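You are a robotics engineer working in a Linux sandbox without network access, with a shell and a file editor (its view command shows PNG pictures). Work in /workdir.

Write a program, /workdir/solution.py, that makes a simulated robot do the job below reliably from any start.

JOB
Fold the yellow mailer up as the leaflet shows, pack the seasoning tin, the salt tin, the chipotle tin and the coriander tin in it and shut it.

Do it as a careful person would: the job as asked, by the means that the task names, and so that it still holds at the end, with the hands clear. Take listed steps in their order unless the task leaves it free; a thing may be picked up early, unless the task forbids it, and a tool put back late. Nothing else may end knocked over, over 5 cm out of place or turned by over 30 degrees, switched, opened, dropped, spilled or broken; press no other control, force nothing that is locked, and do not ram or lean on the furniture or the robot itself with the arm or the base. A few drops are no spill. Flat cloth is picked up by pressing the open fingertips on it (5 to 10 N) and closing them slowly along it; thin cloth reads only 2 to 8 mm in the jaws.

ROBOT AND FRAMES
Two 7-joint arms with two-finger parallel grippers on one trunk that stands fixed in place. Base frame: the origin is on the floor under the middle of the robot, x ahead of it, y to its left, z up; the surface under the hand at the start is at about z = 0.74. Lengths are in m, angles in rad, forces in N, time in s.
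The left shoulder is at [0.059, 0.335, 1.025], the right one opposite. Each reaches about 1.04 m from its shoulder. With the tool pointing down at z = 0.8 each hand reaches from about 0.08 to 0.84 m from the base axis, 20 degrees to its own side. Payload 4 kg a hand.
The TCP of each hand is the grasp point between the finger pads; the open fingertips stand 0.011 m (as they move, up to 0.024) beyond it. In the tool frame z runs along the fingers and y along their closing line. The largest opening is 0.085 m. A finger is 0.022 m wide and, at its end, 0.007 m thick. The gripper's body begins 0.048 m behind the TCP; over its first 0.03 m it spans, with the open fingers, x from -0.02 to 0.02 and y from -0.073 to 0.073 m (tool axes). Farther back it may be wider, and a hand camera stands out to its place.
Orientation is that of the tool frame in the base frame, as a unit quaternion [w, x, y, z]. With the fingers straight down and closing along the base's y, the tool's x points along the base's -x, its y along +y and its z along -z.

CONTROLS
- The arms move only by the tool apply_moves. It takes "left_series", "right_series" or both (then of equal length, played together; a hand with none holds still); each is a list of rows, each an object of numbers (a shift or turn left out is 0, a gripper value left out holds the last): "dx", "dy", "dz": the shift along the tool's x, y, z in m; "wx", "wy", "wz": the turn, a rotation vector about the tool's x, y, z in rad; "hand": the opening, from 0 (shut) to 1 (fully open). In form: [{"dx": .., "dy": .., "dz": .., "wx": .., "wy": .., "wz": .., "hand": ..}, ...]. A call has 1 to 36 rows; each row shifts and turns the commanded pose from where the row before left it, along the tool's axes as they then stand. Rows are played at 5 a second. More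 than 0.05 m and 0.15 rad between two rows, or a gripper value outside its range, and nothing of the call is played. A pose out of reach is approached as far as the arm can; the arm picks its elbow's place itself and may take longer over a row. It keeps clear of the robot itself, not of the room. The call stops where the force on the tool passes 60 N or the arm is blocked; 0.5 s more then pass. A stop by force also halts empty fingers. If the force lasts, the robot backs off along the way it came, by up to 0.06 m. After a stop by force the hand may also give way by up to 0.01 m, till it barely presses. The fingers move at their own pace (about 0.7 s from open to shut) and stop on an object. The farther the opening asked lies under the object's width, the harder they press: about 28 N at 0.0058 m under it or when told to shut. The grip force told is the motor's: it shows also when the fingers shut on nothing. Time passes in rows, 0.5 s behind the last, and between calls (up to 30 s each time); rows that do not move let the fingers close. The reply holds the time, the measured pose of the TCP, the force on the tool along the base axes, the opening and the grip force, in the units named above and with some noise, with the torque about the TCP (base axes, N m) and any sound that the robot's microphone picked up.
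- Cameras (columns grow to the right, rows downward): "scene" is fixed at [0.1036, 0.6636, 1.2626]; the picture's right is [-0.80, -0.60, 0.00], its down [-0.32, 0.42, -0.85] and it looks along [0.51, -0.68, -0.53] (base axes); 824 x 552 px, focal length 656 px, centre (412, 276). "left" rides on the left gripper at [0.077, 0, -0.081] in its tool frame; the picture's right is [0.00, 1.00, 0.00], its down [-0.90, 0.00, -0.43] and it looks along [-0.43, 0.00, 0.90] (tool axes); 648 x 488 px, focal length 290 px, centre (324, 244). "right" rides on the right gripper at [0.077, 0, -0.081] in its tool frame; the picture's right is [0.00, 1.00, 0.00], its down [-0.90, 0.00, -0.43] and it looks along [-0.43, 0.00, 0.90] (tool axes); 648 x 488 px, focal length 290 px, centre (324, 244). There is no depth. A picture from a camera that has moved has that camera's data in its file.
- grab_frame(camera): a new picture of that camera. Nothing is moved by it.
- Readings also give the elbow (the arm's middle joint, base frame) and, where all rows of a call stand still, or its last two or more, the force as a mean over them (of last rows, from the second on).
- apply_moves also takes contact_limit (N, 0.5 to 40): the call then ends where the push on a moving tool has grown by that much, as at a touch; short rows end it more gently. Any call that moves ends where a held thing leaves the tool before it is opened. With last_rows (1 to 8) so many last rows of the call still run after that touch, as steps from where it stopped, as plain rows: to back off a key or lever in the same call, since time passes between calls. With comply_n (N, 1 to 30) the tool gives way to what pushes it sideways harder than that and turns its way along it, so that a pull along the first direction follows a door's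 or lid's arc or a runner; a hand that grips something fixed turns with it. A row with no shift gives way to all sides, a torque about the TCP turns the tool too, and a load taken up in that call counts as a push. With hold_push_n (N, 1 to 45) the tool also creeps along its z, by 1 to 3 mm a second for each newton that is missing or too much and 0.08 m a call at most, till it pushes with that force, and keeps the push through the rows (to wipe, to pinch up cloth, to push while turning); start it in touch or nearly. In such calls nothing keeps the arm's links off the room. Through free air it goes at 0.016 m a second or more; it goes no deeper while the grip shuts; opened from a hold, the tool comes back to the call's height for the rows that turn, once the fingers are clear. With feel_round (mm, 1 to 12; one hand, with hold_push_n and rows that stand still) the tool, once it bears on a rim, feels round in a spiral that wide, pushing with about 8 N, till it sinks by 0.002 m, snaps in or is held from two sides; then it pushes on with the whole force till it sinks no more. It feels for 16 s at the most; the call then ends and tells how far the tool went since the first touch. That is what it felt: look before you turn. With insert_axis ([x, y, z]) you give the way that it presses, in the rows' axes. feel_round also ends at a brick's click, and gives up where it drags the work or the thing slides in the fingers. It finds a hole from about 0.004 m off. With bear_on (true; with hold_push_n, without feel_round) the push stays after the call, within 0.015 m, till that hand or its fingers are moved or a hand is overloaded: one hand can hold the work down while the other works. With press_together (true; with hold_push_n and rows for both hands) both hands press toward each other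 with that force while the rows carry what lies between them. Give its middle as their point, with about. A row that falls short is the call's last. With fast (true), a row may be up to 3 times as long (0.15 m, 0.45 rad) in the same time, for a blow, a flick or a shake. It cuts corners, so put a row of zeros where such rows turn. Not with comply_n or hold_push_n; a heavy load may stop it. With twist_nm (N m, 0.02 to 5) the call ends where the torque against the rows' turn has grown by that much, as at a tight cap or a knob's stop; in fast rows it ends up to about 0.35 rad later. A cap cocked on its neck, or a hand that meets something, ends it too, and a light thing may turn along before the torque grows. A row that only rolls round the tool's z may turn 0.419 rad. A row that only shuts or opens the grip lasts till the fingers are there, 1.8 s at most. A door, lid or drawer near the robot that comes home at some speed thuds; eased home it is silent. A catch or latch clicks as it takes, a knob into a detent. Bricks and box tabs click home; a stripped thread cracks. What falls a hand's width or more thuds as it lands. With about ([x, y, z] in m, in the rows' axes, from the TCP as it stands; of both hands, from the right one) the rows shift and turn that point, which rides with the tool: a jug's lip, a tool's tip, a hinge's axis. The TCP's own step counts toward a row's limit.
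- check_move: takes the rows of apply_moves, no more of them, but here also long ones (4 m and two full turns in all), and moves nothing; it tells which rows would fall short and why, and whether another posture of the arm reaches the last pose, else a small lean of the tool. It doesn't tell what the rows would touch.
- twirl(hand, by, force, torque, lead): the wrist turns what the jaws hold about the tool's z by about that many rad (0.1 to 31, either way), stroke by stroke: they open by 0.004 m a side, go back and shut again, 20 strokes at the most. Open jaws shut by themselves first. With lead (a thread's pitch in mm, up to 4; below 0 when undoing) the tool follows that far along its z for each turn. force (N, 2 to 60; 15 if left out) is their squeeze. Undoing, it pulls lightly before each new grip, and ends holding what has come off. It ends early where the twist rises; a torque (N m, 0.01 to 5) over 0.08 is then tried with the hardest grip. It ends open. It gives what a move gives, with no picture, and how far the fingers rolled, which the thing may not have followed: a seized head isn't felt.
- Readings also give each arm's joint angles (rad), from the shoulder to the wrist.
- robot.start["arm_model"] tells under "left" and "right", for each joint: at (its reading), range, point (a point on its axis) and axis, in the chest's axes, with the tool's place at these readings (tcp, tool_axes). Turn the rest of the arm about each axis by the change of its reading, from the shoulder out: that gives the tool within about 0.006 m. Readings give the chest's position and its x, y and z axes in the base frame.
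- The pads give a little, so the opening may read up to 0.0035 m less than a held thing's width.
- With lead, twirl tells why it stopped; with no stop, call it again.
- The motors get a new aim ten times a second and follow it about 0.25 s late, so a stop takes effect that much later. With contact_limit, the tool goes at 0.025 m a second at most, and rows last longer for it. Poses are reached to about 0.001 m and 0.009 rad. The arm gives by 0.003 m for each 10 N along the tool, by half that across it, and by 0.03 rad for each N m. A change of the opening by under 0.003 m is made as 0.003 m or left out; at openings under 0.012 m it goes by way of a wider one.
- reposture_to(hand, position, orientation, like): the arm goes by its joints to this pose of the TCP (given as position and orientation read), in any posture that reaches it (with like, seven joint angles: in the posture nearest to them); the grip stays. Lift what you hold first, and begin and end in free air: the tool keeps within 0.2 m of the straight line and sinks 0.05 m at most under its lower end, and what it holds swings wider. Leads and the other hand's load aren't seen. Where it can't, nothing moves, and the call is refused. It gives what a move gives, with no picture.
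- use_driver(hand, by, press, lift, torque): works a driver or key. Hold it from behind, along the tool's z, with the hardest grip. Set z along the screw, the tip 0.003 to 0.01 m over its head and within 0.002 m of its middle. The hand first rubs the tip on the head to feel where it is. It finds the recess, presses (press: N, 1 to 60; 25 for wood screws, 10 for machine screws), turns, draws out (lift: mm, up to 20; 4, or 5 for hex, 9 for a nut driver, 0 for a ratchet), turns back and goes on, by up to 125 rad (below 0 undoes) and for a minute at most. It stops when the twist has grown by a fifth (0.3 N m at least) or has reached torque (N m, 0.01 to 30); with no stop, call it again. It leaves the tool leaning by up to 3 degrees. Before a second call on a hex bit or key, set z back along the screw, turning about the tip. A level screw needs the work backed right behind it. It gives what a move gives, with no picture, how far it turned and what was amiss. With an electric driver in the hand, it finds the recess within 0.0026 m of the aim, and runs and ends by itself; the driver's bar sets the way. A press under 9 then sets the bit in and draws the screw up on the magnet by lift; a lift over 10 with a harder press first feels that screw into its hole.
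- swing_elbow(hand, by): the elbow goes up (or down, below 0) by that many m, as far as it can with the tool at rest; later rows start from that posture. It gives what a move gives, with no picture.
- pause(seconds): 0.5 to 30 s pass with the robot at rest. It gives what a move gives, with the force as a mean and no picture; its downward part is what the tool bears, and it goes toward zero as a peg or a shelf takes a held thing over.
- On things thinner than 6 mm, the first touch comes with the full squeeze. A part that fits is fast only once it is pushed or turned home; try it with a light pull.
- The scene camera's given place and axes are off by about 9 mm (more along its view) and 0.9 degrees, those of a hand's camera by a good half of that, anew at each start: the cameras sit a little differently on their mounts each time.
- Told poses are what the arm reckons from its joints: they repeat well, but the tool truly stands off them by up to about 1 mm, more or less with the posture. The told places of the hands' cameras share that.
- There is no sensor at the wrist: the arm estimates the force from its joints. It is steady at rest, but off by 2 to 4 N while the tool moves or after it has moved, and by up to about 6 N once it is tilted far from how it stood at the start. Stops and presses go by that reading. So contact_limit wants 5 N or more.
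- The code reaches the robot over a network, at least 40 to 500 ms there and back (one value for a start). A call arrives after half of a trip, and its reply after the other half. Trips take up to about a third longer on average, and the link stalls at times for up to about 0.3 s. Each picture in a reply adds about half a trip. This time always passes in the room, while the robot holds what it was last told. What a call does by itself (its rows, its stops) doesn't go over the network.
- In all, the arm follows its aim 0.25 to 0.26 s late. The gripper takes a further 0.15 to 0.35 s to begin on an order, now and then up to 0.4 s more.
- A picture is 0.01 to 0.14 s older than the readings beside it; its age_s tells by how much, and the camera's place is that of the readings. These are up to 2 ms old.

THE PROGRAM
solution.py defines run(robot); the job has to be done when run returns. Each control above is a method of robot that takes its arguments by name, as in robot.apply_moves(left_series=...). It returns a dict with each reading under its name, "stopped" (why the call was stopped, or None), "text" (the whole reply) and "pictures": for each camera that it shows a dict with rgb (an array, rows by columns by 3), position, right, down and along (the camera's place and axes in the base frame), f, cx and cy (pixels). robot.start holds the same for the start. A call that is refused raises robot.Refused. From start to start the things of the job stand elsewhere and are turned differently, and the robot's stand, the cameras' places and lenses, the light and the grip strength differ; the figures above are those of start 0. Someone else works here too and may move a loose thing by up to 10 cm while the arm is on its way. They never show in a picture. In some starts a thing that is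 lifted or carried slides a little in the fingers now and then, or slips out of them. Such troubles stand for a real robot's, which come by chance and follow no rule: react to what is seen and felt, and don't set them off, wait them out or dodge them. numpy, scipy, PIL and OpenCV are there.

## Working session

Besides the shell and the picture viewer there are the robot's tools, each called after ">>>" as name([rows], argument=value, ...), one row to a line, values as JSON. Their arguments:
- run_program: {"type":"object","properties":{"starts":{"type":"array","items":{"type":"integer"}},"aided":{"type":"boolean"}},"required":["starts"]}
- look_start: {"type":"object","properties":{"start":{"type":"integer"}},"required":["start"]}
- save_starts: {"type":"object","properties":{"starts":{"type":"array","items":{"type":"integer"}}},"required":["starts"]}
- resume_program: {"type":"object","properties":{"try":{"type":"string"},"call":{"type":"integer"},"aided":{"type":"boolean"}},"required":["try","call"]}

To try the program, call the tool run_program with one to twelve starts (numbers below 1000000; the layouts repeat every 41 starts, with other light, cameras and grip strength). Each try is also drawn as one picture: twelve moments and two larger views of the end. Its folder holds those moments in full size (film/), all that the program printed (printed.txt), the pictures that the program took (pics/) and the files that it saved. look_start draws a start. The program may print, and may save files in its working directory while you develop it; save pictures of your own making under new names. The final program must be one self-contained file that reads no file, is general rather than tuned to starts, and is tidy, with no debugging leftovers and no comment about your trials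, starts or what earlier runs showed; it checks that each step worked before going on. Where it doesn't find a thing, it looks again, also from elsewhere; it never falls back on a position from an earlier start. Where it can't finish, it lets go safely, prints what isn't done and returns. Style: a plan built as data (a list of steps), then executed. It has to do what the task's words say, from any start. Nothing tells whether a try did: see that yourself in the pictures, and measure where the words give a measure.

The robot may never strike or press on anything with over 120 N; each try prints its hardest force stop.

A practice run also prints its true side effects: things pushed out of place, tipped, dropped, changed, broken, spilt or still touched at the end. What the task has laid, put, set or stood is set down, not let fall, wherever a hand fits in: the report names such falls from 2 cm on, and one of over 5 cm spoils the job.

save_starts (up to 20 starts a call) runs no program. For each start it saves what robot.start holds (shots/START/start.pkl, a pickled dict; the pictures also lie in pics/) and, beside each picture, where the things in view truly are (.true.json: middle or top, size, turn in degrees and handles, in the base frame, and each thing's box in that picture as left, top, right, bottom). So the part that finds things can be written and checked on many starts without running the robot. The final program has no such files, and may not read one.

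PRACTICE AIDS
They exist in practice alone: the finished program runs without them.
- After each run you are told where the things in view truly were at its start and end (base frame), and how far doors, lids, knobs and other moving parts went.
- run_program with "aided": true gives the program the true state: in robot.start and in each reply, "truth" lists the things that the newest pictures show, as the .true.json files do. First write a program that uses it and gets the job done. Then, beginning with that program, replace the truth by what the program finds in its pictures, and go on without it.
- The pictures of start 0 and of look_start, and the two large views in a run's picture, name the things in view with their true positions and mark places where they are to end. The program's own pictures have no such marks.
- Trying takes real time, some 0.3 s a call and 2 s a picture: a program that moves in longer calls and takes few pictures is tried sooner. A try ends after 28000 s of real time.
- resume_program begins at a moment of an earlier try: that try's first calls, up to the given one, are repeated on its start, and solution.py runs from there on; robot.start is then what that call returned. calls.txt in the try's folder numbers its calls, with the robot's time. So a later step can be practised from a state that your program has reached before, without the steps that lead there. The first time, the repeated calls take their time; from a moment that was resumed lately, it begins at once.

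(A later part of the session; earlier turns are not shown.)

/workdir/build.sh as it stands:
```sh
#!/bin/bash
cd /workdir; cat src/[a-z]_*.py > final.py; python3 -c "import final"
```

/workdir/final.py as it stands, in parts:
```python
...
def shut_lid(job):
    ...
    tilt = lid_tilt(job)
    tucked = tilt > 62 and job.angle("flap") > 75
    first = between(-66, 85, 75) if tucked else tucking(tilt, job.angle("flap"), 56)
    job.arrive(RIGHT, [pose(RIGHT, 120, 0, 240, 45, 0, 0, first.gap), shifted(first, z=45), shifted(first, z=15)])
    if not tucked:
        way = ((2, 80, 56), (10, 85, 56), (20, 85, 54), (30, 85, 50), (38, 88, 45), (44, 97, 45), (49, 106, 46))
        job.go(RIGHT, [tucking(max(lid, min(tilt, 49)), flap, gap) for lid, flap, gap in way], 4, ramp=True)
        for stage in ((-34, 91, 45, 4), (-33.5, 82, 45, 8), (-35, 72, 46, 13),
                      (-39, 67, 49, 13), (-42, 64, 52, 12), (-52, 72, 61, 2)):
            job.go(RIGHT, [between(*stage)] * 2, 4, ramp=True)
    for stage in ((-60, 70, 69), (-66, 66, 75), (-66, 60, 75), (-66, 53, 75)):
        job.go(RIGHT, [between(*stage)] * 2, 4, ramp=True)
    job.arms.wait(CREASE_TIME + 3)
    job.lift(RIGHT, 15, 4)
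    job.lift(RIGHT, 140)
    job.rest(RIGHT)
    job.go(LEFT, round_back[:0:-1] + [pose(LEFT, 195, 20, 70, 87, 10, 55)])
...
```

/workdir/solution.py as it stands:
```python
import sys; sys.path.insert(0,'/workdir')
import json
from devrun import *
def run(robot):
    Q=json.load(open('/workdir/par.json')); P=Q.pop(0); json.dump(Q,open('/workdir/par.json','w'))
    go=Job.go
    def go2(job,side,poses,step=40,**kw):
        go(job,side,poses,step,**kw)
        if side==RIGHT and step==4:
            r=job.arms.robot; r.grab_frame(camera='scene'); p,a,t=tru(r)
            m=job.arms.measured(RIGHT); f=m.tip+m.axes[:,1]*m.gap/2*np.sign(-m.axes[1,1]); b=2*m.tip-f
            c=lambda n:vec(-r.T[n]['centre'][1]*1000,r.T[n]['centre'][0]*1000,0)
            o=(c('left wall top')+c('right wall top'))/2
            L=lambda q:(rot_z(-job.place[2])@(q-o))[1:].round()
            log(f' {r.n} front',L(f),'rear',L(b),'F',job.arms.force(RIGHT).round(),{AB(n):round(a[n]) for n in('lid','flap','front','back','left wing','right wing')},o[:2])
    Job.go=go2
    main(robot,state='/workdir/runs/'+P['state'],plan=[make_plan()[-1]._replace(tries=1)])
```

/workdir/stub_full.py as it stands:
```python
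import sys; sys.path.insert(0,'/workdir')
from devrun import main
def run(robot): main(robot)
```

>>> resume_program(try="080_start144", call=452, aided=true)

```text
start 144: the program ran to its end; ended at 862 s after 47 calls; force stops 0; side effects: none; picture: runs/085_start144/film.png
truly, at the start (base frame, m): yellow mailer middle [0.379, 0.004, 0.741], turned -96.0 degrees; seasoning tin middle [0.28, 0.157, 0.749], turned -41.0 degrees; yellow mailer inside top [0.383, 0.004, 0.743], turned -96.0 degrees; salt tin middle [0.543, 0.194, 0.749], turned -37.0 degrees; chipotle tin middle [0.502, -0.299, 0.749], turned -99.0 degrees; coriander tin middle [0.562, -0.433, 0.749], turned 160.0 degrees; yellow mailer right inner wall middle [0.36, -0.176, 0.741], turned to -0.0 degrees (shut 90.0, open 0.0); yellow mailer right back ear middle [0.447, -0.111, 0.741], turned to 0.0 degrees (shut 90.0, open 0.0); yellow mailer right lid wing middle [0.528, -0.111, 0.741], turned to 0.0 degrees (shut 90.0, open 0.0); yellow mailer right wall top middle [0.363, -0.145, 0.741], turned to -0.0 degrees (shut 90.0, open 0.0); yellow mailer right outer wall middle [0.367, -0.113, 0.741], turned to -0.0 degrees (shut 90.0, open 0.0); yellow mailer left back ear middle [0.47, 0.102, 0.741], turned to 0.0 degrees (shut 90.0, open 0.0); yellow mailer left outer wall middle [0.392, 0.121, 0.741], turned to -0.0 degrees (shut 90.0, open 0.0); yellow mailer left wall top middle [0.396, 0.153, 0.741], turned to -0.0 degrees (shut 90.0, open 0.0); yellow mailer back wall middle [0.46, -0.005, 0.741], turned to -0.0 degrees (shut 90.0, open 0.0); yellow mailer left lid wing middle [0.549, 0.084, 0.741], turned to 0.0 degrees (shut 90.0, open 0.0)
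truly, at the end (base frame, m): yellow mailer left wall top middle [0.457, 0.088, 0.799], turned to 94.1 degrees (shut 90.0, open 0.0); yellow mailer right wall top middle [0.477, -0.081, 0.799], turned to 93.9 degrees (shut 90.0, open 0.0); yellow mailer left outer wall middle [0.456, 0.091, 0.771], turned to 89.5 degrees (shut 90.0, open 0.0); yellow mailer right outer wall middle [0.477, -0.085, 0.771], turned to 89.5 degrees (shut 90.0, open 0.0); yellow mailer left lid wing middle [0.459, 0.079, 0.776], turned to 93.5 degrees (shut 90.0, open 0.0); yellow mailer right lid wing middle [0.477, -0.072, 0.776], turned to 94.0 degrees (shut 90.0, open 0.0); yellow mailer left inner wall middle [0.457, 0.084, 0.771], turned to 85.2 degrees (shut 90.0, open 0.0); yellow mailer right inner wall middle [0.476, -0.077, 0.771], turned to 85.4 degrees (shut 90.0, open 0.0); yellow mailer lid middle [0.467, 0.003, 0.797], turned to 91.5 degrees (shut 90.0, open 0.0); yellow mailer front wall middle [0.415, -0.003, 0.77], turned to 89.3 degrees (shut 90.0, open 0.0); yellow mailer tuck flap middle [0.418, -0.002, 0.769], turned to 88.0 degrees (shut 90.0, open 0.0); yellow mailer back wall middle [0.517, 0.009, 0.771], turned to 91.2 degrees (shut 90.0, open 0.0); leaflet middle [0.764, 0.014, 0.873], turned -91.0 degrees
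truly, parts that move: yellow mailer right inner wall turns from 90 (shut) to 0 (open) degrees: -0 at the start, -0 to 85.4 on the way, 85.4 at the end; yellow mailer right back ear turns from 90 (shut) to 0 (open) degrees: 0 at the start, 0 to 89.5 on the way, 89.5 at the end; yellow mailer right lid wing turns from 90 (shut) to 0 (open) degrees: 0 at the start, 0 to 94 on the way, 94 at the end; yellow mailer right wall top turns from 90 (shut) to 0 (open) degrees: -0 at the start, -0 to 93.9 on the way, 93.9 at the end; yellow mailer right outer wall turns from 90 (shut) to 0 (open) degrees: -0 at the start, -0 to 89.5 on the way, 89.5 at the end; yellow mailer left back ear turns from 90 (shut) to 0 (open) degrees: 0 at the start, 0 to 0 on the way, 0 at the end; yellow mailer left outer wall turns from 90 (shut) to 0 (open) degrees: -0 at the start, -0 to 89.5 on the way, 89.5 at the end; yellow mailer left wall top turns from 90 (shut) to 0 (open) degrees: -0 at the start, -0 to 94.1 on the way, 94.1 at the end
```

>>> resume_program(try="080_start136", call=457, aided=true)

```text
start 136: the program ran to its end; ended at 1045 s after 48 calls; force stops 0; side effects: none; picture: runs/086_start136/film.png
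truly, at the start (base frame, m): yellow mailer middle [0.526, -0.062, 0.741], turned -45.0 degrees; seasoning tin middle [0.487, 0.344, 0.749], turned -60.0 degrees; yellow mailer inside top [0.529, -0.059, 0.743], turned -45.0 degrees; salt tin middle [0.694, 0.291, 0.749], turned -67.0 degrees; chipotle tin middle [0.658, -0.295, 0.749], turned 121.0 degrees; coriander tin middle [0.445, -0.335, 0.749], turned 159.0 degrees; yellow mailer left lid wing middle [0.569, 0.121, 0.741], turned to 0.0 degrees (shut 90.0, open 0.0); yellow mailer right front ear middle [0.546, -0.193, 0.741], turned to -0.0 degrees (shut 90.0, open 0.0); yellow mailer tuck flap middle [0.692, 0.105, 0.741], turned to -0.0 degrees (shut 90.0, open 0.0); yellow mailer left back ear middle [0.506, 0.07, 0.741], turned to 0.0 degrees (shut 90.0, open 0.0); yellow mailer front wall middle [0.47, -0.119, 0.741], turned to 0.0 degrees (shut 90.0, open 0.0); yellow mailer lid middle [0.639, 0.051, 0.741], turned to -0.0 degrees (shut 90.0, open 0.0); yellow mailer right outer wall middle [0.609, -0.145, 0.741], turned to -0.0 degrees (shut 90.0, open 0.0); yellow mailer right wall top middle [0.632, -0.167, 0.741], turned to -0.0 degrees (shut 90.0, open 0.0); yellow mailer right inner wall middle [0.655, -0.19, 0.741], turned to -0.0 degrees (shut 90.0, open 0.0); yellow mailer left inner wall middle [0.397, 0.066, 0.741], turned to -0.0 degrees (shut 90.0, open 0.0)
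truly, at the end (base frame, m): yellow mailer left wall top middle [0.501, 0.094, 0.799], turned to 91.2 degrees (shut 90.0, open 0.0); yellow mailer right wall top middle [0.527, -0.075, 0.799], turned to 90.6 degrees (shut 90.0, open 0.0); yellow mailer right outer wall middle [0.528, -0.078, 0.771], turned to 89.5 degrees (shut 90.0, open 0.0); yellow mailer left outer wall middle [0.5, 0.097, 0.771], turned to 89.5 degrees (shut 90.0, open 0.0); yellow mailer left lid wing middle [0.503, 0.085, 0.776], turned to 93.2 degrees (shut 90.0, open 0.0); yellow mailer right lid wing middle [0.527, -0.065, 0.776], turned to 93.8 degrees (shut 90.0, open 0.0); yellow mailer right inner wall middle [0.527, -0.071, 0.771], turned to 88.7 degrees (shut 90.0, open 0.0); yellow mailer left inner wall middle [0.502, 0.09, 0.771], turned to 88.1 degrees (shut 90.0, open 0.0); yellow mailer lid middle [0.514, 0.01, 0.797], turned to 91.4 degrees (shut 90.0, open 0.0); yellow mailer front wall middle [0.463, 0.001, 0.77], turned to 89.2 degrees (shut 90.0, open 0.0); yellow mailer tuck flap middle [0.466, 0.002, 0.769], turned to 88.2 degrees (shut 90.0, open 0.0); yellow mailer back wall middle [0.564, 0.017, 0.771], turned to 91.3 degrees (shut 90.0, open 0.0)
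truly, parts that move: yellow mailer left lid wing turns from 90 (shut) to 0 (open) degrees: 0 at the start, 0 to 93.2 on the way, 93.2 at the end; yellow mailer right front ear turns from 90 (shut) to 0 (open) degrees: -0 at the start, -0 to 89.4 on the way, 89.4 at the end; yellow mailer tuck flap turns from 90 (shut) to 0 (open) degrees: -0 at the start, -0 to 124.6 on the way, 88.2 at the end; yellow mailer left back ear turns from 90 (shut) to 0 (open) degrees: 0 at the start, 0 to 0 on the way, 0 at the end; yellow mailer front wall turns from 90 (shut) to 0 (open) degrees: 0 at the start, 0 to 89.5 on the way, 89.2 at the end; yellow mailer lid turns from 90 (shut) to 0 (open) degrees: -0 at the start, -0 to 91.4 on the way, 91.4 at the end; yellow mailer right outer wall turns from 90 (shut) to 0 (open) degrees: -0 at the start, -0 to 89.5 on the way, 89.5 at the end; yellow mailer right wall top turns from 90 (shut) to 0 (open) degrees: -0 at the start, -0 to 90.6 on the way, 90.6 at the end
```

```bash
cd /workdir && cat runs/085*/log.txt runs/086*/log.txt | grep -v "merits" | sed "s/\. / /g; s/\.\]/]/g; s/  */ /g; s/'//g; s/, fr:.*}//" | cut -c1-110
```

```text
 look#454 [ -3 465 6] fl=52 LI=85(97) LO=90 LT=94(83) LW=94 RBE=89 RI=85(97) RO=90 RT=94(83) RW=94
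 459 front [-43 100] rear [ 4 100] F [ 1 -4 7] {li: 49, fl: 95 [ -4 468]
 461 front [-38 92] rear [ 7 95] F [-0 -4 4] {li: 52, fl: 107 [ -4 468]
 463 front [-39 82] rear [ 6 88] F [ 2 -5 2] {li: 57, fl: 112 [ -3.5 468.5]
 465 front [-39 73] rear [ 5 83] F [ 1 -4 2] {li: 63, fl: 116 [ -3.5 469 ]
 467 front [-43 69] rear [ 6 81] F [ 2 -4 6] {li: 64, fl: 111 [ -3.5 469 ]
 469 front [-46 66] rear [ 5 78] F [ 2 -4 6] {li: 68, fl: 104 [ -3.5 469 ]
 471 front [-52 74] rear [10 76] F [-1 -2 2] {li: 68, fl: 104 [ -3.5 467 ]
 473 front [-60 71] rear [ 9 72] F [-1 1 5] {li: 73, fl: 102 [ -3.5 467 ]
 475 front [-66 68] rear [ 9 68] F [ 0 -1 3] {li: 78, fl: 99 [ -3.5 467 ]
 477 front [-66 62] rear [ 9 63] F [-1 1 4] {li: 86, fl: 93 [ -3.5 467 ]
 479 front [-65 57] rear [12 58] F [1 2 7] {li: 92, fl: 88 [ -3.5 467 ]
 482 front [-67 68] rear [ 9 68] F [-0 0 -1] {li: 92, fl: 88 [ -3.5 467 ]
 look#488 [ -3 467 7] ba=91 fl=88 fr=89 LI=85(97) LT=94(83) li=92(84) RI=85(97) RT=94(83)
 look#499 [ -3 467 7] LI=85(97) LT=94(83) RI=85(97) RT=94(83)
#499 t=862 140s shut the lid ok Fr=8 Fl=3 
 look#459 [ -9 512 9] fl=52 LI=88(97) LO=90 LT=91(83) LW=93 RFE=89 RI=89(97) RO=90 RT=91(83) RW=94
 464 front [-41 101] rear [ 5 101] F [ 1 -3 6] {li: 47, fl: 98 [ -9.5 514 ]
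 *** #465 stopped in row 3 (right hand): the held thing left the tool; the commanded pose is now the measured 
 467 front [-38 92] rear [ 7 94] F [-0 -5 2] {li: 50, fl: 111 [ -9.5 515.5]
 469 front [-37 82] rear [ 7 89] F [ 1 -3 2] {li: 55, fl: 117 [ -9.5 515.5]
 471 front [-33 74] rear [10 85] F [-0 1 3] {li: 56, fl: 123 [ -9 514]
 473 front [-40 71] rear [ 9 82] F [-2 -1 6] {li: 60, fl: 116 [ -9.5 514.5]
 475 front [-45 66] rear [ 7 77] F [ 0 -2 4] {li: 66, fl: 109 [ -9.5 515 ]
 477 front [-52 75] rear [10 78] F [-1 0 3] {li: 64, fl: 105 [ -9.5 514.5]
 479 front [-60 71] rear [10 72] F [-1 1 3] {li: 72, fl: 103 [ -9.5 514 ]
 481 front [-66 68] rear [10 68] F [-1 0 4] {li: 77, fl: 100 [ -9.5 514 ]
 483 front [-66 62] rear [10 62] F [-2 1 5] {li: 85, fl: 95 [ -9.5 514 ]
 485 front [-65 57] rear [11 57] F [-1 1 6] {li: 91, fl: 88 [ -9.5 514 ]
 488 front [-67 68] rear [ 9 68] F [ 0 -1 0] {li: 91, fl: 88 [ -9.5 514 ]
 look#494 [ -9 514 9] ba=91 fl=88 fr=89 LI=88(97) LT=91(83) li=91(87) RI=89(97) RT=91(83)
 look#505 [ -9 514 9] LI=88(97) LT=91(83) RI=89(97) RT=91(83)
#505 t=1044 151s shut the lid ok Fr=7 Fl=4 
```

```bash
cd /workdir && sed -i 's/(-42, 64, 52, 12), (-52, 72, 61, 2))/(-42, 64, 52, 12), (-52, 70, 61, 2))/' src/f_fold.py && ./build.sh && awk 'length>120' final.py; cp final.py final_v5.py; cp stub_full.py solution.py
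```

```text
(no output)
```

>>> run_program(starts=[165,167,169,171,172,174,176,178,179,180,181,184], aided=true)

```text
start 165: the program ran to its end; ended at 966 s after 489 calls; force stops 0; side effects: none; picture: runs/087_start165/film.png
truly, at the start (base frame, m): yellow mailer middle [0.418, -0.128, 0.741], turned -72.0 degrees; seasoning tin middle [0.628, 0.095, 0.749], turned -106.0 degrees; yellow mailer inside top [0.422, -0.127, 0.743], turned -72.0 degrees; salt tin middle [0.424, 0.151, 0.749], turned -144.0 degrees; chipotle tin middle [0.404, -0.397, 0.749], turned 105.0 degrees; coriander tin middle [0.541, -0.418, 0.749], turned 114.0 degrees; yellow mailer left wall top middle [0.371, 0.014, 0.741], turned to -0.0 degrees (shut 90.0, open 0.0); yellow mailer left outer wall middle [0.381, -0.016, 0.741], turned to -0.0 degrees (shut 90.0, open 0.0); yellow mailer left inner wall middle [0.361, 0.044, 0.741], turned to -0.0 degrees (shut 90.0, open 0.0); yellow mailer right inner wall middle [0.475, -0.3, 0.741], turned to -0.0 degrees (shut 90.0, open 0.0); yellow mailer left back ear middle [0.459, -0.001, 0.741], turned to 0.0 degrees (shut 90.0, open 0.0); yellow mailer left front ear middle [0.309, -0.051, 0.741], turned to -0.0 degrees (shut 90.0, open 0.0); yellow mailer right wall top middle [0.465, -0.27, 0.741], turned to -0.0 degrees (shut 90.0, open 0.0); yellow mailer right outer wall middle [0.455, -0.239, 0.741], turned to -0.0 degrees (shut 90.0, open 0.0); yellow mailer left lid wing middle [0.539, 0.016, 0.741], turned to 0.0 degrees (shut 90.0, open 0.0); yellow mailer back wall middle [0.495, -0.102, 0.741], turned to -0.0 degrees (shut 90.0, open 0.0)
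truly, at the end (base frame, m): yellow mailer left wall top middle [0.465, 0.096, 0.799], turned to 94.1 degrees (shut 90.0, open 0.0); yellow mailer right wall top middle [0.472, -0.074, 0.799], turned to 94.0 degrees (shut 90.0, open 0.0); yellow mailer left outer wall middle [0.464, 0.1, 0.771], turned to 89.5 degrees (shut 90.0, open 0.0); yellow mailer right outer wall middle [0.472, -0.077, 0.771], turned to 89.5 degrees (shut 90.0, open 0.0); yellow mailer left lid wing middle [0.466, 0.087, 0.776], turned to 93.6 degrees (shut 90.0, open 0.0); yellow mailer right lid wing middle [0.473, -0.064, 0.776], turned to 93.6 degrees (shut 90.0, open 0.0); yellow mailer left inner wall middle [0.465, 0.093, 0.771], turned to 85.2 degrees (shut 90.0, open 0.0); yellow mailer right inner wall middle [0.472, -0.07, 0.771], turned to 85.3 degrees (shut 90.0, open 0.0); yellow mailer lid middle [0.469, 0.011, 0.797], turned to 91.4 degrees (shut 90.0, open 0.0); yellow mailer front wall middle [0.416, 0.009, 0.77], turned to 89.2 degrees (shut 90.0, open 0.0); yellow mailer tuck flap middle [0.419, 0.009, 0.769], turned to 88.1 degrees (shut 90.0, open 0.0); yellow mailer back wall middle [0.519, 0.013, 0.771], turned to 91.2 degrees (shut 90.0, open 0.0); leaflet middle [0.84, -0.222, 0.873], turned -88.0 degrees
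truly, parts that move: yellow mailer left wall top turns from 90 (shut) to 0 (open) degrees: -0 at the start, -0.7 to 99.4 on the way, 94.1 at the end; yellow mailer left outer wall turns from 90 (shut) to 0 (open) degrees: -0 at the start, -0 to 90.4 on the way, 89.5 at the end; yellow mailer left inner wall turns from 90 (shut) to 0 (open) degrees: -0 at the start, -0 to 109.6 on the way, 85.2 at the end; yellow mailer right inner wall turns from 90 (shut) to 0 (open) degrees: -0 at the start, -0 to 109.9 on the way, 85.3 at the end; yellow mailer left back ear turns from 90 (shut) to 0 (open) degrees: 0 at the start, -27.8 to 146.4 on the way, 89.5 at the end; yellow mailer left front ear turns from 90 (shut) to 0 (open) degrees: -0 at the start, -27.5 to 148.3 on the way, 89.4 at the end; yellow mailer right wall top turns from 90 (shut) to 0 (open) degrees: -0 at the start, -0.8 to 98.5 on the way, 94 at the end; yellow mailer right outer wall turns from 90 (shut) to 0 (open) degrees: -0 at the start, -0 to 90.4 on the way, 89.5 at the end

start 167: the program ran to its end; ended at 918 s after 518 calls; force stops 0; side effects: none; picture: runs/087_start167/film.png
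truly, at the start (base frame, m): yellow mailer middle [0.487, -0.006, 0.741], turned -162.0 degrees; seasoning tin middle [0.629, 0.193, 0.749], turned 115.0 degrees; yellow mailer inside top [0.488, -0.01, 0.743], turned -162.0 degrees; salt tin middle [0.52, 0.314, 0.749], turned -158.0 degrees; chipotle tin middle [0.598, -0.332, 0.749], turned -165.0 degrees; coriander tin middle [0.367, -0.251, 0.749], turned 46.0 degrees; yellow mailer right lid wing middle [0.442, -0.188, 0.741], turned to 0.0 degrees (shut 90.0, open 0.0); yellow mailer right back ear middle [0.409, -0.114, 0.741], turned to 0.0 degrees (shut 90.0, open 0.0); yellow mailer lid middle [0.536, -0.158, 0.741], turned to -0.0 degrees (shut 90.0, open 0.0); yellow mailer back wall middle [0.512, -0.083, 0.741], turned to -0.0 degrees (shut 90.0, open 0.0); yellow mailer left front ear middle [0.565, 0.102, 0.741], turned to -0.0 degrees (shut 90.0, open 0.0); yellow mailer right outer wall middle [0.375, -0.042, 0.741], turned to -0.0 degrees (shut 90.0, open 0.0); yellow mailer front wall middle [0.462, 0.07, 0.741], turned to 0.0 degrees (shut 90.0, open 0.0); yellow mailer right wall top middle [0.344, -0.052, 0.741], turned to -0.0 degrees (shut 90.0, open 0.0); yellow mailer tuck flap middle [0.559, -0.23, 0.741], turned to -0.0 degrees (shut 90.0, open 0.0); yellow mailer right inner wall middle [0.314, -0.062, 0.741], turned to 0.0 degrees (shut 90.0, open 0.0)
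truly, at the end (base frame, m): yellow mailer middle [0.467, 0.002, 0.741], turned -84.0 degrees; yellow mailer right wall top middle [0.476, -0.083, 0.799], turned to 92.7 degrees (shut 90.0, open 0.0); yellow mailer left wall top middle [0.459, 0.087, 0.799], turned to 93.4 degrees (shut 90.0, open 0.0); yellow mailer right outer wall middle [0.476, -0.086, 0.771], turned to 89.5 degrees (shut 90.0, open 0.0); yellow mailer left outer wall middle [0.458, 0.09, 0.771], turned to 89.5 degrees (shut 90.0, open 0.0); yellow mailer right lid wing middle [0.476, -0.073, 0.776], turned to 93.9 degrees (shut 90.0, open 0.0); yellow mailer left lid wing middle [0.461, 0.077, 0.776], turned to 93.3 degrees (shut 90.0, open 0.0); yellow mailer right inner wall middle [0.475, -0.079, 0.771], turned to 86.6 degrees (shut 90.0, open 0.0); yellow mailer left inner wall middle [0.459, 0.083, 0.771], turned to 85.8 degrees (shut 90.0, open 0.0); yellow mailer lid middle [0.468, 0.002, 0.797], turned to 91.5 degrees (shut 90.0, open 0.0); yellow mailer front wall middle [0.416, -0.003, 0.77], turned to 89.3 degrees (shut 90.0, open 0.0); yellow mailer tuck flap middle [0.419, -0.003, 0.769], turned to 88.0 degrees (shut 90.0, open 0.0); yellow mailer back wall middle [0.518, 0.007, 0.771], turned to 91.2 degrees (shut 90.0, open 0.0); leaflet middle [0.808, -0.009, 0.873], turned -91.0 degrees
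truly, parts that move: yellow mailer right lid wing turns from 90 (shut) to 0 (open) degrees: 0 at the start, -4.7 to 122.2 on the way, 93.9 at the end; yellow mailer right back ear turns from 90 (shut) to 0 (open) degrees: 0 at the start, -31.6 to 144.7 on the way, 89.4 at the end; yellow mailer lid turns from 90 (shut) to 0 (open) degrees: -0 at the start, -0 to 91.5 on the way, 91.5 at the end; yellow mailer back wall turns from 90 (shut) to 0 (open) degrees: -0 at the start, -0.1 to 149.3 on the way, 91.2 at the end; yellow mailer left front ear turns from 90 (shut) to 0 (open) degrees: -0 at the start, -27.8 to 149.2 on the way, 89.4 at the end; yellow mailer right outer wall turns from 90 (shut) to 0 (open) degrees: -0 at the start, -0.1 to 90.5 on the way, 89.5 at the end; yellow mailer front wall turns from 90 (shut) to 0 (open) degrees: 0 at the start, 0 to 148.5 on the way, 89.3 at the end; yellow mailer right wall top turns from 90 (shut) to 0 (open) degrees: -0 at the start, -1.1 to 99.1 on the way, 92.7 at the end

start 169: the program ran to its end; ended at 1029 s after 530 calls; force stops 0; side effects: none; picture: runs/087_start169/film.png
truly, at the start (base frame, m): yellow mailer middle [0.459, 0.107, 0.741], turned 42.0 degrees; seasoning tin middle [0.562, 0.385, 0.749], turned 27.0 degrees; yellow mailer inside top [0.457, 0.11, 0.743], turned 42.0 degrees; salt tin middle [0.654, 0.295, 0.749], turned -79.0 degrees; chipotle tin middle [0.632, -0.076, 0.749], turned -115.0 degrees; coriander tin middle [0.623, -0.232, 0.749], turned 80.0 degrees; yellow mailer right lid wing middle [0.424, 0.291, 0.741], turned to 0.0 degrees (shut 90.0, open 0.0); yellow mailer right back ear middle [0.485, 0.238, 0.741], turned to 0.0 degrees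 (shut 90.0, open 0.0); yellow mailer left front ear middle [0.434, -0.024, 0.741], turned to -0.0 degrees (shut 90.0, open 0.0); yellow mailer right inner wall middle [0.593, 0.229, 0.741], turned to -0.0 degrees (shut 90.0, open 0.0); yellow mailer right wall top middle [0.57, 0.208, 0.741], turned to -0.0 degrees (shut 90.0, open 0.0); yellow mailer lid middle [0.352, 0.225, 0.741], turned to -0.0 degrees (shut 90.0, open 0.0); yellow mailer right outer wall middle [0.546, 0.186, 0.741], turned to -0.0 degrees (shut 90.0, open 0.0); yellow mailer tuck flap middle [0.301, 0.28, 0.741], turned to -0.0 degrees (shut 90.0, open 0.0); yellow mailer back wall middle [0.405, 0.167, 0.741], turned to -0.0 degrees (shut 90.0, open 0.0); yellow mailer left wall top middle [0.349, 0.006, 0.741], turned to -0.0 degrees (shut 90.0, open 0.0)
truly, at the end (base frame, m): yellow mailer middle [0.464, 0.016, 0.741], turned -83.0 degrees; yellow mailer left wall top middle [0.454, 0.101, 0.799], turned to 92.1 degrees (shut 90.0, open 0.0); yellow mailer right wall top middle [0.474, -0.068, 0.799], turned to 91.2 degrees (shut 90.0, open 0.0); yellow mailer left outer wall middle [0.454, 0.104, 0.771], turned to 89.5 degrees (shut 90.0, open 0.0); yellow mailer right outer wall middle [0.475, -0.072, 0.771], turned to 89.5 degrees (shut 90.0, open 0.0); yellow mailer left lid wing middle [0.456, 0.092, 0.776], turned to 93.4 degrees (shut 90.0, open 0.0); yellow mailer left inner wall middle [0.455, 0.097, 0.771], turned to 87.2 degrees (shut 90.0, open 0.0); yellow mailer right lid wing middle [0.474, -0.059, 0.776], turned to 93.9 degrees (shut 90.0, open 0.0); yellow mailer right inner wall middle [0.474, -0.065, 0.771], turned to 88.1 degrees (shut 90.0, open 0.0); yellow mailer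 lid middle [0.465, 0.016, 0.797], turned to 91.4 degrees (shut 90.0, open 0.0); yellow mailer front wall middle [0.413, 0.01, 0.77], turned to 89.2 degrees (shut 90.0, open 0.0); yellow mailer tuck flap middle [0.416, 0.011, 0.769], turned to 88.1 degrees (shut 90.0, open 0.0); yellow mailer back wall middle [0.515, 0.022, 0.771], turned to 91.2 degrees (shut 90.0, open 0.0)
truly, parts that move: yellow mailer right lid wing turns from 90 (shut) to 0 (open) degrees: 0 at the start, -4 to 113.5 on the way, 93.9 at the end; yellow mailer right back ear turns from 90 (shut) to 0 (open) degrees: 0 at the start, -31.9 to 144.3 on the way, 89.4 at the end; yellow mailer left front ear turns from 90 (shut) to 0 (open) degrees: -0 at the start, -27.5 to 149.5 on the way, 89.4 at the end; yellow mailer right inner wall turns from 90 (shut) to 0 (open) degrees: -0 at the start, -0 to 109.5 on the way, 88.1 at the end; yellow mailer right wall top turns from 90 (shut) to 0 (open) degrees: -0 at the start, -0.9 to 98.4 on the way, 91.2 at the end; yellow mailer lid turns from 90 (shut) to 0 (open) degrees: -0 at the start, -0.2 to 91.5 on the way, 91.4 at the end; yellow mailer right outer wall turns from 90 (shut) to 0 (open) degrees: -0 at the start, -0 to 90.4 on the way, 89.5 at the end; yellow mailer tuck flap turns from 90 (shut) to 0 (open) degrees: -0 at the start, -0 to 119.3 on the way, 88.1 at the end

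start 171: the program ran to its end; ended at 994 s after 547 calls; force stops 0; side effects: none; picture: runs/087_start171/film.png
truly, at the start (base frame, m): yellow mailer middle [0.505, -0.003, 0.741], turned 150.0 degrees; seasoning tin middle [0.341, 0.206, 0.749], turned -101.0 degrees; yellow mailer inside top [0.503, -0.006, 0.743], turned 150.0 degrees; salt tin middle [0.516, 0.265, 0.749], turned -66.0 degrees; chipotle tin middle [0.617, -0.321, 0.749], turned 114.0 degrees; coriander tin middle [0.618, -0.219, 0.749], turned 155.0 degrees; yellow mailer right front ear middle [0.452, 0.12, 0.741], turned to -0.0 degrees (shut 90.0, open 0.0); yellow mailer front wall middle [0.546, 0.066, 0.741], turned to 0.0 degrees (shut 90.0, open 0.0); yellow mailer right wall top middle [0.376, 0.073, 0.741], turned to -0.0 degrees (shut 90.0, open 0.0); yellow mailer right outer wall middle [0.404, 0.056, 0.741], turned to -0.0 degrees (shut 90.0, open 0.0); yellow mailer right inner wall middle [0.349, 0.089, 0.741], turned to -0.0 degrees (shut 90.0, open 0.0); yellow mailer lid middle [0.424, -0.141, 0.741], turned to -0.0 degrees (shut 90.0, open 0.0); yellow mailer tuck flap middle [0.386, -0.205, 0.741], turned to -0.0 degrees (shut 90.0, open 0.0); yellow mailer left lid wing middle [0.509, -0.19, 0.741], turned to 0.0 degrees (shut 90.0, open 0.0); yellow mailer back wall middle [0.464, -0.073, 0.741], turned to -0.0 degrees (shut 90.0, open 0.0); yellow mailer right lid wing middle [0.34, -0.091, 0.741], turned to 0.0 degrees (shut 90.0, open 0.0)
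truly, at the end (base frame, m): yellow mailer middle [0.467, 0.017, 0.741], turned -90.0 degrees; yellow mailer right wall top middle [0.467, -0.068, 0.799], turned to 90.7 degrees (shut 90.0, open 0.0); yellow mailer left wall top middle [0.467, 0.102, 0.799], turned to 91.9 degrees (shut 90.0, open 0.0); yellow mailer right outer wall middle [0.467, -0.071, 0.771], turned to 89.5 degrees (shut 90.0, open 0.0); yellow mailer left outer wall middle [0.467, 0.106, 0.771], turned to 89.5 degrees (shut 90.0, open 0.0); yellow mailer right lid wing middle [0.468, -0.059, 0.776], turned to 93.2 degrees (shut 90.0, open 0.0); yellow mailer right inner wall middle [0.467, -0.064, 0.771], turned to 88.6 degrees (shut 90.0, open 0.0); yellow mailer left lid wing middle [0.468, 0.094, 0.776], turned to 91.8 degrees (shut 90.0, open 0.0); yellow mailer left inner wall middle [0.467, 0.099, 0.771], turned to 87.4 degrees (shut 90.0, open 0.0); yellow mailer lid middle [0.467, 0.017, 0.797], turned to 91.5 degrees (shut 90.0, open 0.0); yellow mailer front wall middle [0.415, 0.017, 0.77], turned to 89.2 degrees (shut 90.0, open 0.0); yellow mailer tuck flap middle [0.418, 0.017, 0.769], turned to 88.1 degrees (shut 90.0, open 0.0); yellow mailer back wall middle [0.518, 0.017, 0.771], turned to 91.2 degrees (shut 90.0, open 0.0)
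truly, parts that move: yellow mailer right front ear turns from 90 (shut) to 0 (open) degrees: -0 at the start, -27.8 to 148.4 on the way, 89.4 at the end; yellow mailer front wall turns from 90 (shut) to 0 (open) degrees: 0 at the start, 0 to 148.4 on the way, 89.2 at the end; yellow mailer right wall top turns from 90 (shut) to 0 (open) degrees: -0 at the start, -0.7 to 96.5 on the way, 90.7 at the end; yellow mailer right outer wall turns from 90 (shut) to 0 (open) degrees: -0 at the start, -0 to 90.4 on the way, 89.5 at the end; yellow mailer right inner wall turns from 90 (shut) to 0 (open) degrees: -0 at the start, -0 to 110 on the way, 88.6 at the end; yellow mailer lid turns from 90 (shut) to 0 (open) degrees: -0 at the start, -0 to 91.5 on the way, 91.5 at the end; yellow mailer tuck flap turns from 90 (shut) to 0 (open) degrees: -0 at the start, -0 to 117.2 on the way, 88.1 at the end; yellow mailer left lid wing turns from 90 (shut) to 0 (open) degrees: 0 at the start, 0 to 115.2 on the way, 91.8 at the end

start 172: the program ran to its end; ended at 1051 s after 539 calls; force stops 0; side effects: none; picture: runs/087_start172/film.png
truly, at the start (base frame, m): yellow mailer middle [0.535, -0.083, 0.741], turned 116.0 degrees; seasoning tin middle [0.814, 0.284, 0.749], turned 123.0 degrees; yellow mailer inside top [0.531, -0.085, 0.743], turned 116.0 degrees; salt tin middle [0.531, 0.213, 0.749], turned 97.0 degrees; chipotle tin middle [0.494, -0.323, 0.749], turned -141.0 degrees; coriander tin middle [0.668, -0.367, 0.749], turned -134.0 degrees; yellow mailer left inner wall middle [0.616, -0.245, 0.741], turned to -0.0 degrees (shut 90.0, open 0.0); yellow mailer left back ear middle [0.512, -0.214, 0.741], turned to 0.0 degrees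 (shut 90.0, open 0.0); yellow mailer left wall top middle [0.602, -0.217, 0.741], turned to -0.0 degrees (shut 90.0, open 0.0); yellow mailer left lid wing middle [0.436, -0.242, 0.741], turned to 0.0 degrees (shut 90.0, open 0.0); yellow mailer left outer wall middle [0.587, -0.188, 0.741], turned to -0.0 degrees (shut 90.0, open 0.0); yellow mailer right inner wall middle [0.454, 0.08, 0.741], turned to 0.0 degrees (shut 90.0, open 0.0); yellow mailer right wall top middle [0.468, 0.051, 0.741], turned to -0.0 degrees (shut 90.0, open 0.0); yellow mailer right front ear middle [0.558, 0.049, 0.741], turned to -0.0 degrees (shut 90.0, open 0.0); yellow mailer right outer wall middle [0.482, 0.022, 0.741], turned to -0.0 degrees (shut 90.0, open 0.0); yellow mailer left front ear middle [0.653, -0.144, 0.741], turned to -0.0 degrees (shut 90.0, open 0.0)
truly, at the end (base frame, m): yellow mailer middle [0.51, 0.014, 0.741], turned -90.0 degrees; yellow mailer left wall top middle [0.51, 0.099, 0.799], turned to 94.0 degrees (shut 90.0, open 0.0); yellow mailer right wall top middle [0.51, -0.071, 0.8], turned to 89.5 degrees (shut 90.0, open 0.0); yellow mailer left outer wall middle [0.51, 0.103, 0.771], turned to 89.5 degrees (shut 90.0, open 0.0); yellow mailer right outer wall middle [0.51, -0.074, 0.771], turned to 89.5 degrees (shut 90.0, open 0.0); yellow mailer left lid wing middle [0.511, 0.09, 0.776], turned to 93.7 degrees (shut 90.0, open 0.0); yellow mailer left inner wall middle [0.51, 0.095, 0.771], turned to 85.2 degrees (shut 90.0, open 0.0); yellow mailer right lid wing middle [0.511, -0.062, 0.776], turned to 93.7 degrees (shut 90.0, open 0.0); yellow mailer right inner wall middle [0.51, -0.067, 0.771], turned to 89.8 degrees (shut 90.0, open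 0.0); yellow mailer lid middle [0.51, 0.014, 0.797], turned to 91.4 degrees (shut 90.0, open 0.0); yellow mailer front wall middle [0.458, 0.014, 0.77], turned to 89.1 degrees (shut 90.0, open 0.0); yellow mailer tuck flap middle [0.461, 0.014, 0.769], turned to 88.2 degrees (shut 90.0, open 0.0); yellow mailer back wall middle [0.561, 0.014, 0.771], turned to 91.3 degrees (shut 90.0, open 0.0)
truly, parts that move: yellow mailer left inner wall turns from 90 (shut) to 0 (open) degrees: -0 at the start, -0 to 109.1 on the way, 85.2 at the end; yellow mailer left back ear turns from 90 (shut) to 0 (open) degrees: 0 at the start, -27.9 to 150.1 on the way, 89.5 at the end; yellow mailer left wall top turns from 90 (shut) to 0 (open) degrees: -0 at the start, -0.6 to 98.9 on the way, 94 at the end; yellow mailer left lid wing turns from 90 (shut) to 0 (open) degrees: 0 at the start, 0 to 119.4 on the way, 93.7 at the end; yellow mailer left outer wall turns from 90 (shut) to 0 (open) degrees: -0 at the start, -0 to 90.4 on the way, 89.5 at the end; yellow mailer right inner wall turns from 90 (shut) to 0 (open) degrees: 0 at the start, 0 to 109.4 on the way, 89.8 at the end; yellow mailer right wall top turns from 90 (shut) to 0 (open) degrees: -0 at the start, -0.7 to 97.7 on the way, 89.5 at the end; yellow mailer right front ear turns from 90 (shut) to 0 (open) degrees: -0 at the start, -24.4 to 146.9 on the way, 89.4 at the end

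start 174: the program ran to its end; ended at 1022 s after 492 calls; force stops 0; side effects: none; picture: runs/087_start174/film.png
truly, at the start (base frame, m): yellow mailer middle [0.626, 0.114, 0.741], turned -128.0 degrees; seasoning tin middle [0.488, 0.383, 0.749], turned 15.0 degrees; yellow mailer inside top [0.63, 0.111, 0.743], turned -128.0 degrees; salt tin middle [0.456, 0.207, 0.749], turned -34.0 degrees; chipotle tin middle [0.506, -0.355, 0.749], turned -4.0 degrees; coriander tin middle [0.565, -0.162, 0.749], turned 19.0 degrees; yellow mailer right inner wall middle [0.516, -0.03, 0.741], turned to -0.0 degrees (shut 90.0, open 0.0); yellow mailer right wall top middle [0.535, -0.005, 0.741], turned to -0.0 degrees (shut 90.0, open 0.0); yellow mailer right back ear middle [0.623, -0.02, 0.741], turned to 0.0 degrees (shut 90.0, open 0.0); yellow mailer right outer wall middle [0.555, 0.02, 0.741], turned to -0.0 degrees (shut 90.0, open 0.0); yellow mailer right lid wing middle [0.693, -0.062, 0.741], turned to 0.0 degrees (shut 90.0, open 0.0); yellow mailer front wall middle [0.563, 0.162, 0.741], turned to 0.0 degrees (shut 90.0, open 0.0); yellow mailer right front ear middle [0.498, 0.077, 0.741], turned to -0.0 degrees (shut 90.0, open 0.0); yellow mailer left front ear middle [0.629, 0.247, 0.741], turned to -0.0 degrees (shut 90.0, open 0.0); yellow mailer back wall middle [0.69, 0.064, 0.741], turned to -0.0 degrees (shut 90.0, open 0.0); yellow mailer lid middle [0.753, 0.016, 0.741], turned to -0.0 degrees (shut 90.0, open 0.0)
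truly, at the end (base frame, m): yellow mailer right wall top middle [0.519, -0.069, 0.799], turned to 93.1 degrees (shut 90.0, open 0.0); yellow mailer left wall top middle [0.506, 0.101, 0.799], turned to 94.0 degrees (shut 90.0, open 0.0); yellow mailer right outer wall middle [0.519, -0.072, 0.771], turned to 89.5 degrees (shut 90.0, open 0.0); yellow mailer left outer wall middle [0.506, 0.104, 0.771], turned to 89.5 degrees (shut 90.0, open 0.0); yellow mailer right lid wing middle [0.519, -0.06, 0.776], turned to 93.7 degrees (shut 90.0, open 0.0); yellow mailer left lid wing middle [0.508, 0.092, 0.776], turned to 93.0 degrees (shut 90.0, open 0.0); yellow mailer right inner wall middle [0.519, -0.065, 0.771], turned to 86.2 degrees (shut 90.0, open 0.0); yellow mailer left inner wall middle [0.506, 0.097, 0.771], turned to 85.3 degrees (shut 90.0, open 0.0); yellow mailer lid middle [0.513, 0.016, 0.797], turned to 91.5 degrees (shut 90.0, open 0.0); yellow mailer front wall middle [0.461, 0.012, 0.77], turned to 89.2 degrees (shut 90.0, open 0.0); yellow mailer tuck flap middle [0.464, 0.012, 0.769], turned to 88.1 degrees (shut 90.0, open 0.0); yellow mailer back wall middle [0.563, 0.02, 0.771], turned to 91.2 degrees (shut 90.0, open 0.0)
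truly, parts that move: yellow mailer right inner wall turns from 90 (shut) to 0 (open) degrees: -0 at the start, -0 to 110 on the way, 86.2 at the end; yellow mailer right wall top turns from 90 (shut) to 0 (open) degrees: -0 at the start, -0.8 to 99 on the way, 93.1 at the end; yellow mailer right back ear turns from 90 (shut) to 0 (open) degrees: 0 at the start, -29.8 to 144.2 on the way, 89.4 at the end; yellow mailer right outer wall turns from 90 (shut) to 0 (open) degrees: -0 at the start, -0 to 90.5 on the way, 89.5 at the end; yellow mailer right lid wing turns from 90 (shut) to 0 (open) degrees: 0 at the start, -6.3 to 121.4 on the way, 93.7 at the end; yellow mailer front wall turns from 90 (shut) to 0 (open) degrees: 0 at the start, 0 to 148.4 on the way, 89.2 at the end; yellow mailer right front ear turns from 90 (shut) to 0 (open) degrees: -0 at the start, -27.8 to 147.2 on the way, 89.4 at the end; yellow mailer left front ear turns from 90 (shut) to 0 (open) degrees: -0 at the start, -27.8 to 149.4 on the way, 89.4 at the end

start 176: the program ran to its end; ended at 943 s after 505 calls; force stops 0; side effects: none; picture: runs/087_start176/film.png
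truly, at the start (base frame, m): yellow mailer middle [0.474, -0.022, 0.741], turned -111.0 degrees; seasoning tin middle [0.468, 0.314, 0.749], turned 89.0 degrees; yellow mailer inside top [0.478, -0.023, 0.743], turned -111.0 degrees; salt tin middle [0.697, 0.222, 0.749], turned 81.0 degrees; chipotle tin middle [0.478, -0.342, 0.749], turned 44.0 degrees; coriander tin middle [0.649, -0.257, 0.749], turned 52.0 degrees; yellow mailer right back ear middle [0.51, -0.15, 0.741], turned to 0.0 degrees (shut 90.0, open 0.0); yellow mailer left front ear middle [0.439, 0.107, 0.741], turned to -0.0 degrees (shut 90.0, open 0.0); yellow mailer right lid wing middle [0.588, -0.17, 0.741], turned to 0.0 degrees (shut 90.0, open 0.0); yellow mailer right wall top middle [0.42, -0.162, 0.741], turned to -0.0 degrees (shut 90.0, open 0.0); yellow mailer right inner wall middle [0.409, -0.191, 0.741], turned to -0.0 degrees (shut 90.0, open 0.0); yellow mailer right outer wall middle [0.432, -0.131, 0.741], turned to -0.0 degrees (shut 90.0, open 0.0); yellow mailer left wall top middle [0.528, 0.118, 0.741], turned to -0.0 degrees (shut 90.0, open 0.0); yellow mailer left outer wall middle [0.516, 0.088, 0.741], turned to -0.0 degrees (shut 90.0, open 0.0); yellow mailer left inner wall middle [0.539, 0.148, 0.741], turned to -0.0 degrees (shut 90.0, open 0.0); yellow mailer back wall middle [0.549, -0.051, 0.741], turned to -0.0 degrees (shut 90.0, open 0.0)
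truly, at the end (base frame, m): yellow mailer middle [0.462, 0.013, 0.741], turned -91.0 degrees; yellow mailer right wall top middle [0.461, -0.072, 0.799], turned to 93.7 degrees (shut 90.0, open 0.0); yellow mailer left wall top middle [0.464, 0.099, 0.799], turned to 94.1 degrees (shut 90.0, open 0.0); yellow mailer right outer wall middle [0.461, -0.075, 0.771], turned to 89.5 degrees (shut 90.0, open 0.0); yellow mailer left outer wall middle [0.464, 0.102, 0.771], turned to 89.5 degrees (shut 90.0, open 0.0); yellow mailer right lid wing middle [0.462, -0.062, 0.776], turned to 93.7 degrees (shut 90.0, open 0.0); yellow mailer left lid wing middle [0.465, 0.089, 0.776], turned to 93.9 degrees (shut 90.0, open 0.0); yellow mailer right inner wall middle [0.461, -0.068, 0.771], turned to 85.6 degrees (shut 90.0, open 0.0); yellow mailer left inner wall middle [0.464, 0.095, 0.771], turned to 85.2 degrees (shut 90.0, open 0.0); yellow mailer lid middle [0.463, 0.013, 0.797], turned to 91.4 degrees (shut 90.0, open 0.0); yellow mailer front wall middle [0.411, 0.014, 0.77], turned to 89.1 degrees (shut 90.0, open 0.0); yellow mailer tuck flap middle [0.414, 0.014, 0.769], turned to 88.2 degrees (shut 90.0, open 0.0); yellow mailer back wall middle [0.513, 0.013, 0.771], turned to 91.3 degrees (shut 90.0, open 0.0); leaflet middle [0.872, 0.146, 0.873], turned -85.0 degrees
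truly, parts that move: yellow mailer right back ear turns from 90 (shut) to 0 (open) degrees: 0 at the start, -29.1 to 144.7 on the way, 89.5 at the end; yellow mailer left front ear turns from 90 (shut) to 0 (open) degrees: -0 at the start, -25.7 to 150.6 on the way, 89.4 at the end; yellow mailer right lid wing turns from 90 (shut) to 0 (open) degrees: 0 at the start, -6.5 to 120 on the way, 93.7 at the end; yellow mailer right wall top turns from 90 (shut) to 0 (open) degrees: -0 at the start, -0.7 to 98.1 on the way, 93.7 at the end; yellow mailer right inner wall turns from 90 (shut) to 0 (open) degrees: -0 at the start, -0 to 110 on the way, 85.6 at the end; yellow mailer right outer wall turns from 90 (shut) to 0 (open) degrees: -0 at the start, -0 to 90.4 on the way, 89.5 at the end; yellow mailer left wall top turns from 90 (shut) to 0 (open) degrees: -0 at the start, -0 to 99.6 on the way, 94.1 at the end; yellow mailer left outer wall turns from 90 (shut) to 0 (open) degrees: -0 at the start, -0 to 90.4 on the way, 89.5 at the end

start 178: the program ran to its end; ended at 930 s after 521 calls; force stops 0; side effects: none; picture: runs/087_start178/film.png
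truly, at the start (base frame, m): yellow mailer middle [0.314, -0.078, 0.741], turned -71.0 degrees; seasoning tin middle [0.395, 0.183, 0.749], turned 174.0 degrees; yellow mailer inside top [0.318, -0.077, 0.743], turned -71.0 degrees; salt tin middle [0.463, 0.331, 0.749], turned 85.0 degrees; chipotle tin middle [0.515, -0.384, 0.749], turned 77.0 degrees; coriander tin middle [0.509, -0.219, 0.749], turned -64.0 degrees; yellow mailer left lid wing middle [0.432, 0.068, 0.741], turned to 0.0 degrees (shut 90.0, open 0.0); yellow mailer tuck flap middle [0.535, 0.0, 0.741], turned to -0.0 degrees (shut 90.0, open 0.0); yellow mailer lid middle [0.464, -0.025, 0.741], turned to -0.0 degrees (shut 90.0, open 0.0); yellow mailer right inner wall middle [0.374, -0.249, 0.741], turned to -0.0 degrees (shut 90.0, open 0.0); yellow mailer left back ear middle [0.353, 0.05, 0.741], turned to 0.0 degrees (shut 90.0, open 0.0); yellow mailer right wall top middle [0.363, -0.219, 0.741], turned to -0.0 degrees (shut 90.0, open 0.0); yellow mailer right back ear middle [0.424, -0.153, 0.741], turned to 0.0 degrees (shut 90.0, open 0.0); leaflet middle [0.738, -0.059, 0.873], turned -81.0 degrees; yellow mailer right outer wall middle [0.353, -0.189, 0.741], turned to -0.0 degrees (shut 90.0, open 0.0); yellow mailer right lid wing middle [0.497, -0.118, 0.741], turned to 0.0 degrees (shut 90.0, open 0.0)
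truly, at the end (base frame, m): yellow mailer left wall top middle [0.466, 0.086, 0.799], turned to 92.5 degrees (shut 90.0, open 0.0); yellow mailer right wall top middle [0.467, -0.085, 0.799], turned to 90.7 degrees (shut 90.0, open 0.0); yellow mailer left outer wall middle [0.466, 0.089, 0.771], turned to 89.5 degrees (shut 90.0, open 0.0); yellow mailer right outer wall middle [0.467, -0.088, 0.771], turned to 89.5 degrees (shut 90.0, open 0.0); yellow mailer left lid wing middle [0.467, 0.076, 0.776], turned to 93.9 degrees (shut 90.0, open 0.0); yellow mailer right lid wing middle [0.468, -0.075, 0.776], turned to 93.9 degrees (shut 90.0, open 0.0); yellow mailer left inner wall middle [0.466, 0.082, 0.771], turned to 86.7 degrees (shut 90.0, open 0.0); yellow mailer right inner wall middle [0.467, -0.081, 0.771], turned to 88.6 degrees (shut 90.0, open 0.0); yellow mailer lid middle [0.467, 0.001, 0.797], turned to 91.4 degrees (shut 90.0, open 0.0); yellow mailer front wall middle [0.415, 0.0, 0.77], turned to 89.2 degrees (shut 90.0, open 0.0); yellow mailer tuck flap middle [0.418, 0.0, 0.769], turned to 88.1 degrees (shut 90.0, open 0.0); yellow mailer back wall middle [0.517, 0.001, 0.771], turned to 91.3 degrees (shut 90.0, open 0.0); leaflet middle [0.738, -0.059, 0.873], turned -81.0 degrees
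truly, parts that move: yellow mailer left lid wing turns from 90 (shut) to 0 (open) degrees: 0 at the start, 0 to 122.1 on the way, 93.9 at the end; yellow mailer tuck flap turns from 90 (shut) to 0 (open) degrees: -0 at the start, -0 to 116.7 on the way, 88.1 at the end; yellow mailer lid turns from 90 (shut) to 0 (open) degrees: -0 at the start, -0.1 to 91.4 on the way, 91.4 at the end; yellow mailer right inner wall turns from 90 (shut) to 0 (open) degrees: -0 at the start, -0 to 110.1 on the way, 88.6 at the end; yellow mailer left back ear turns from 90 (shut) to 0 (open) degrees: 0 at the start, -31.7 to 149.5 on the way, 89.5 at the end; yellow mailer right wall top turns from 90 (shut) to 0 (open) degrees: -0 at the start, -0.8 to 98.9 on the way, 90.7 at the end; yellow mailer right back ear turns from 90 (shut) to 0 (open) degrees: 0 at the start, -31.7 to 147.6 on the way, 89.4 at the end; yellow mailer right outer wall turns from 90 (shut) to 0 (open) degrees: -0 at the start, -0 to 90.4 on the way, 89.5 at the end

start 179: the program ran to its end; ended at 982 s after 531 calls; force stops 0; side effects: none; picture: runs/087_start179/film.png
truly, at the start (base frame, m): yellow mailer middle [0.457, -0.112, 0.741], turned 84.0 degrees; seasoning tin middle [0.509, 0.321, 0.749], turned 91.0 degrees; yellow mailer inside top [0.453, -0.112, 0.743], turned 84.0 degrees; salt tin middle [0.419, 0.197, 0.749], turned 27.0 degrees; chipotle tin middle [0.633, -0.293, 0.749], turned 87.0 degrees; coriander tin middle [0.411, -0.378, 0.749], turned -169.0 degrees; yellow mailer right inner wall middle [0.475, 0.068, 0.741], turned to -0.0 degrees (shut 90.0, open 0.0); yellow mailer left wall top middle [0.443, -0.262, 0.741], turned to -0.0 degrees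 (shut 90.0, open 0.0); yellow mailer left inner wall middle [0.44, -0.293, 0.741], turned to -0.0 degrees (shut 90.0, open 0.0); yellow mailer left outer wall middle [0.446, -0.229, 0.741], turned to -0.0 degrees (shut 90.0, open 0.0); yellow mailer left front ear middle [0.526, -0.227, 0.741], turned to -0.0 degrees (shut 90.0, open 0.0); yellow mailer right wall top middle [0.472, 0.037, 0.741], turned to -0.0 degrees (shut 90.0, open 0.0); yellow mailer left back ear middle [0.368, -0.212, 0.741], turned to 0.0 degrees (shut 90.0, open 0.0); yellow mailer right outer wall middle [0.468, 0.005, 0.741], turned to -0.0 degrees (shut 90.0, open 0.0); yellow mailer right front ear middle [0.546, -0.013, 0.741], turned to -0.0 degrees (shut 90.0, open 0.0); yellow mailer front wall middle [0.537, -0.12, 0.741], turned to 0.0 degrees (shut 90.0, open 0.0)
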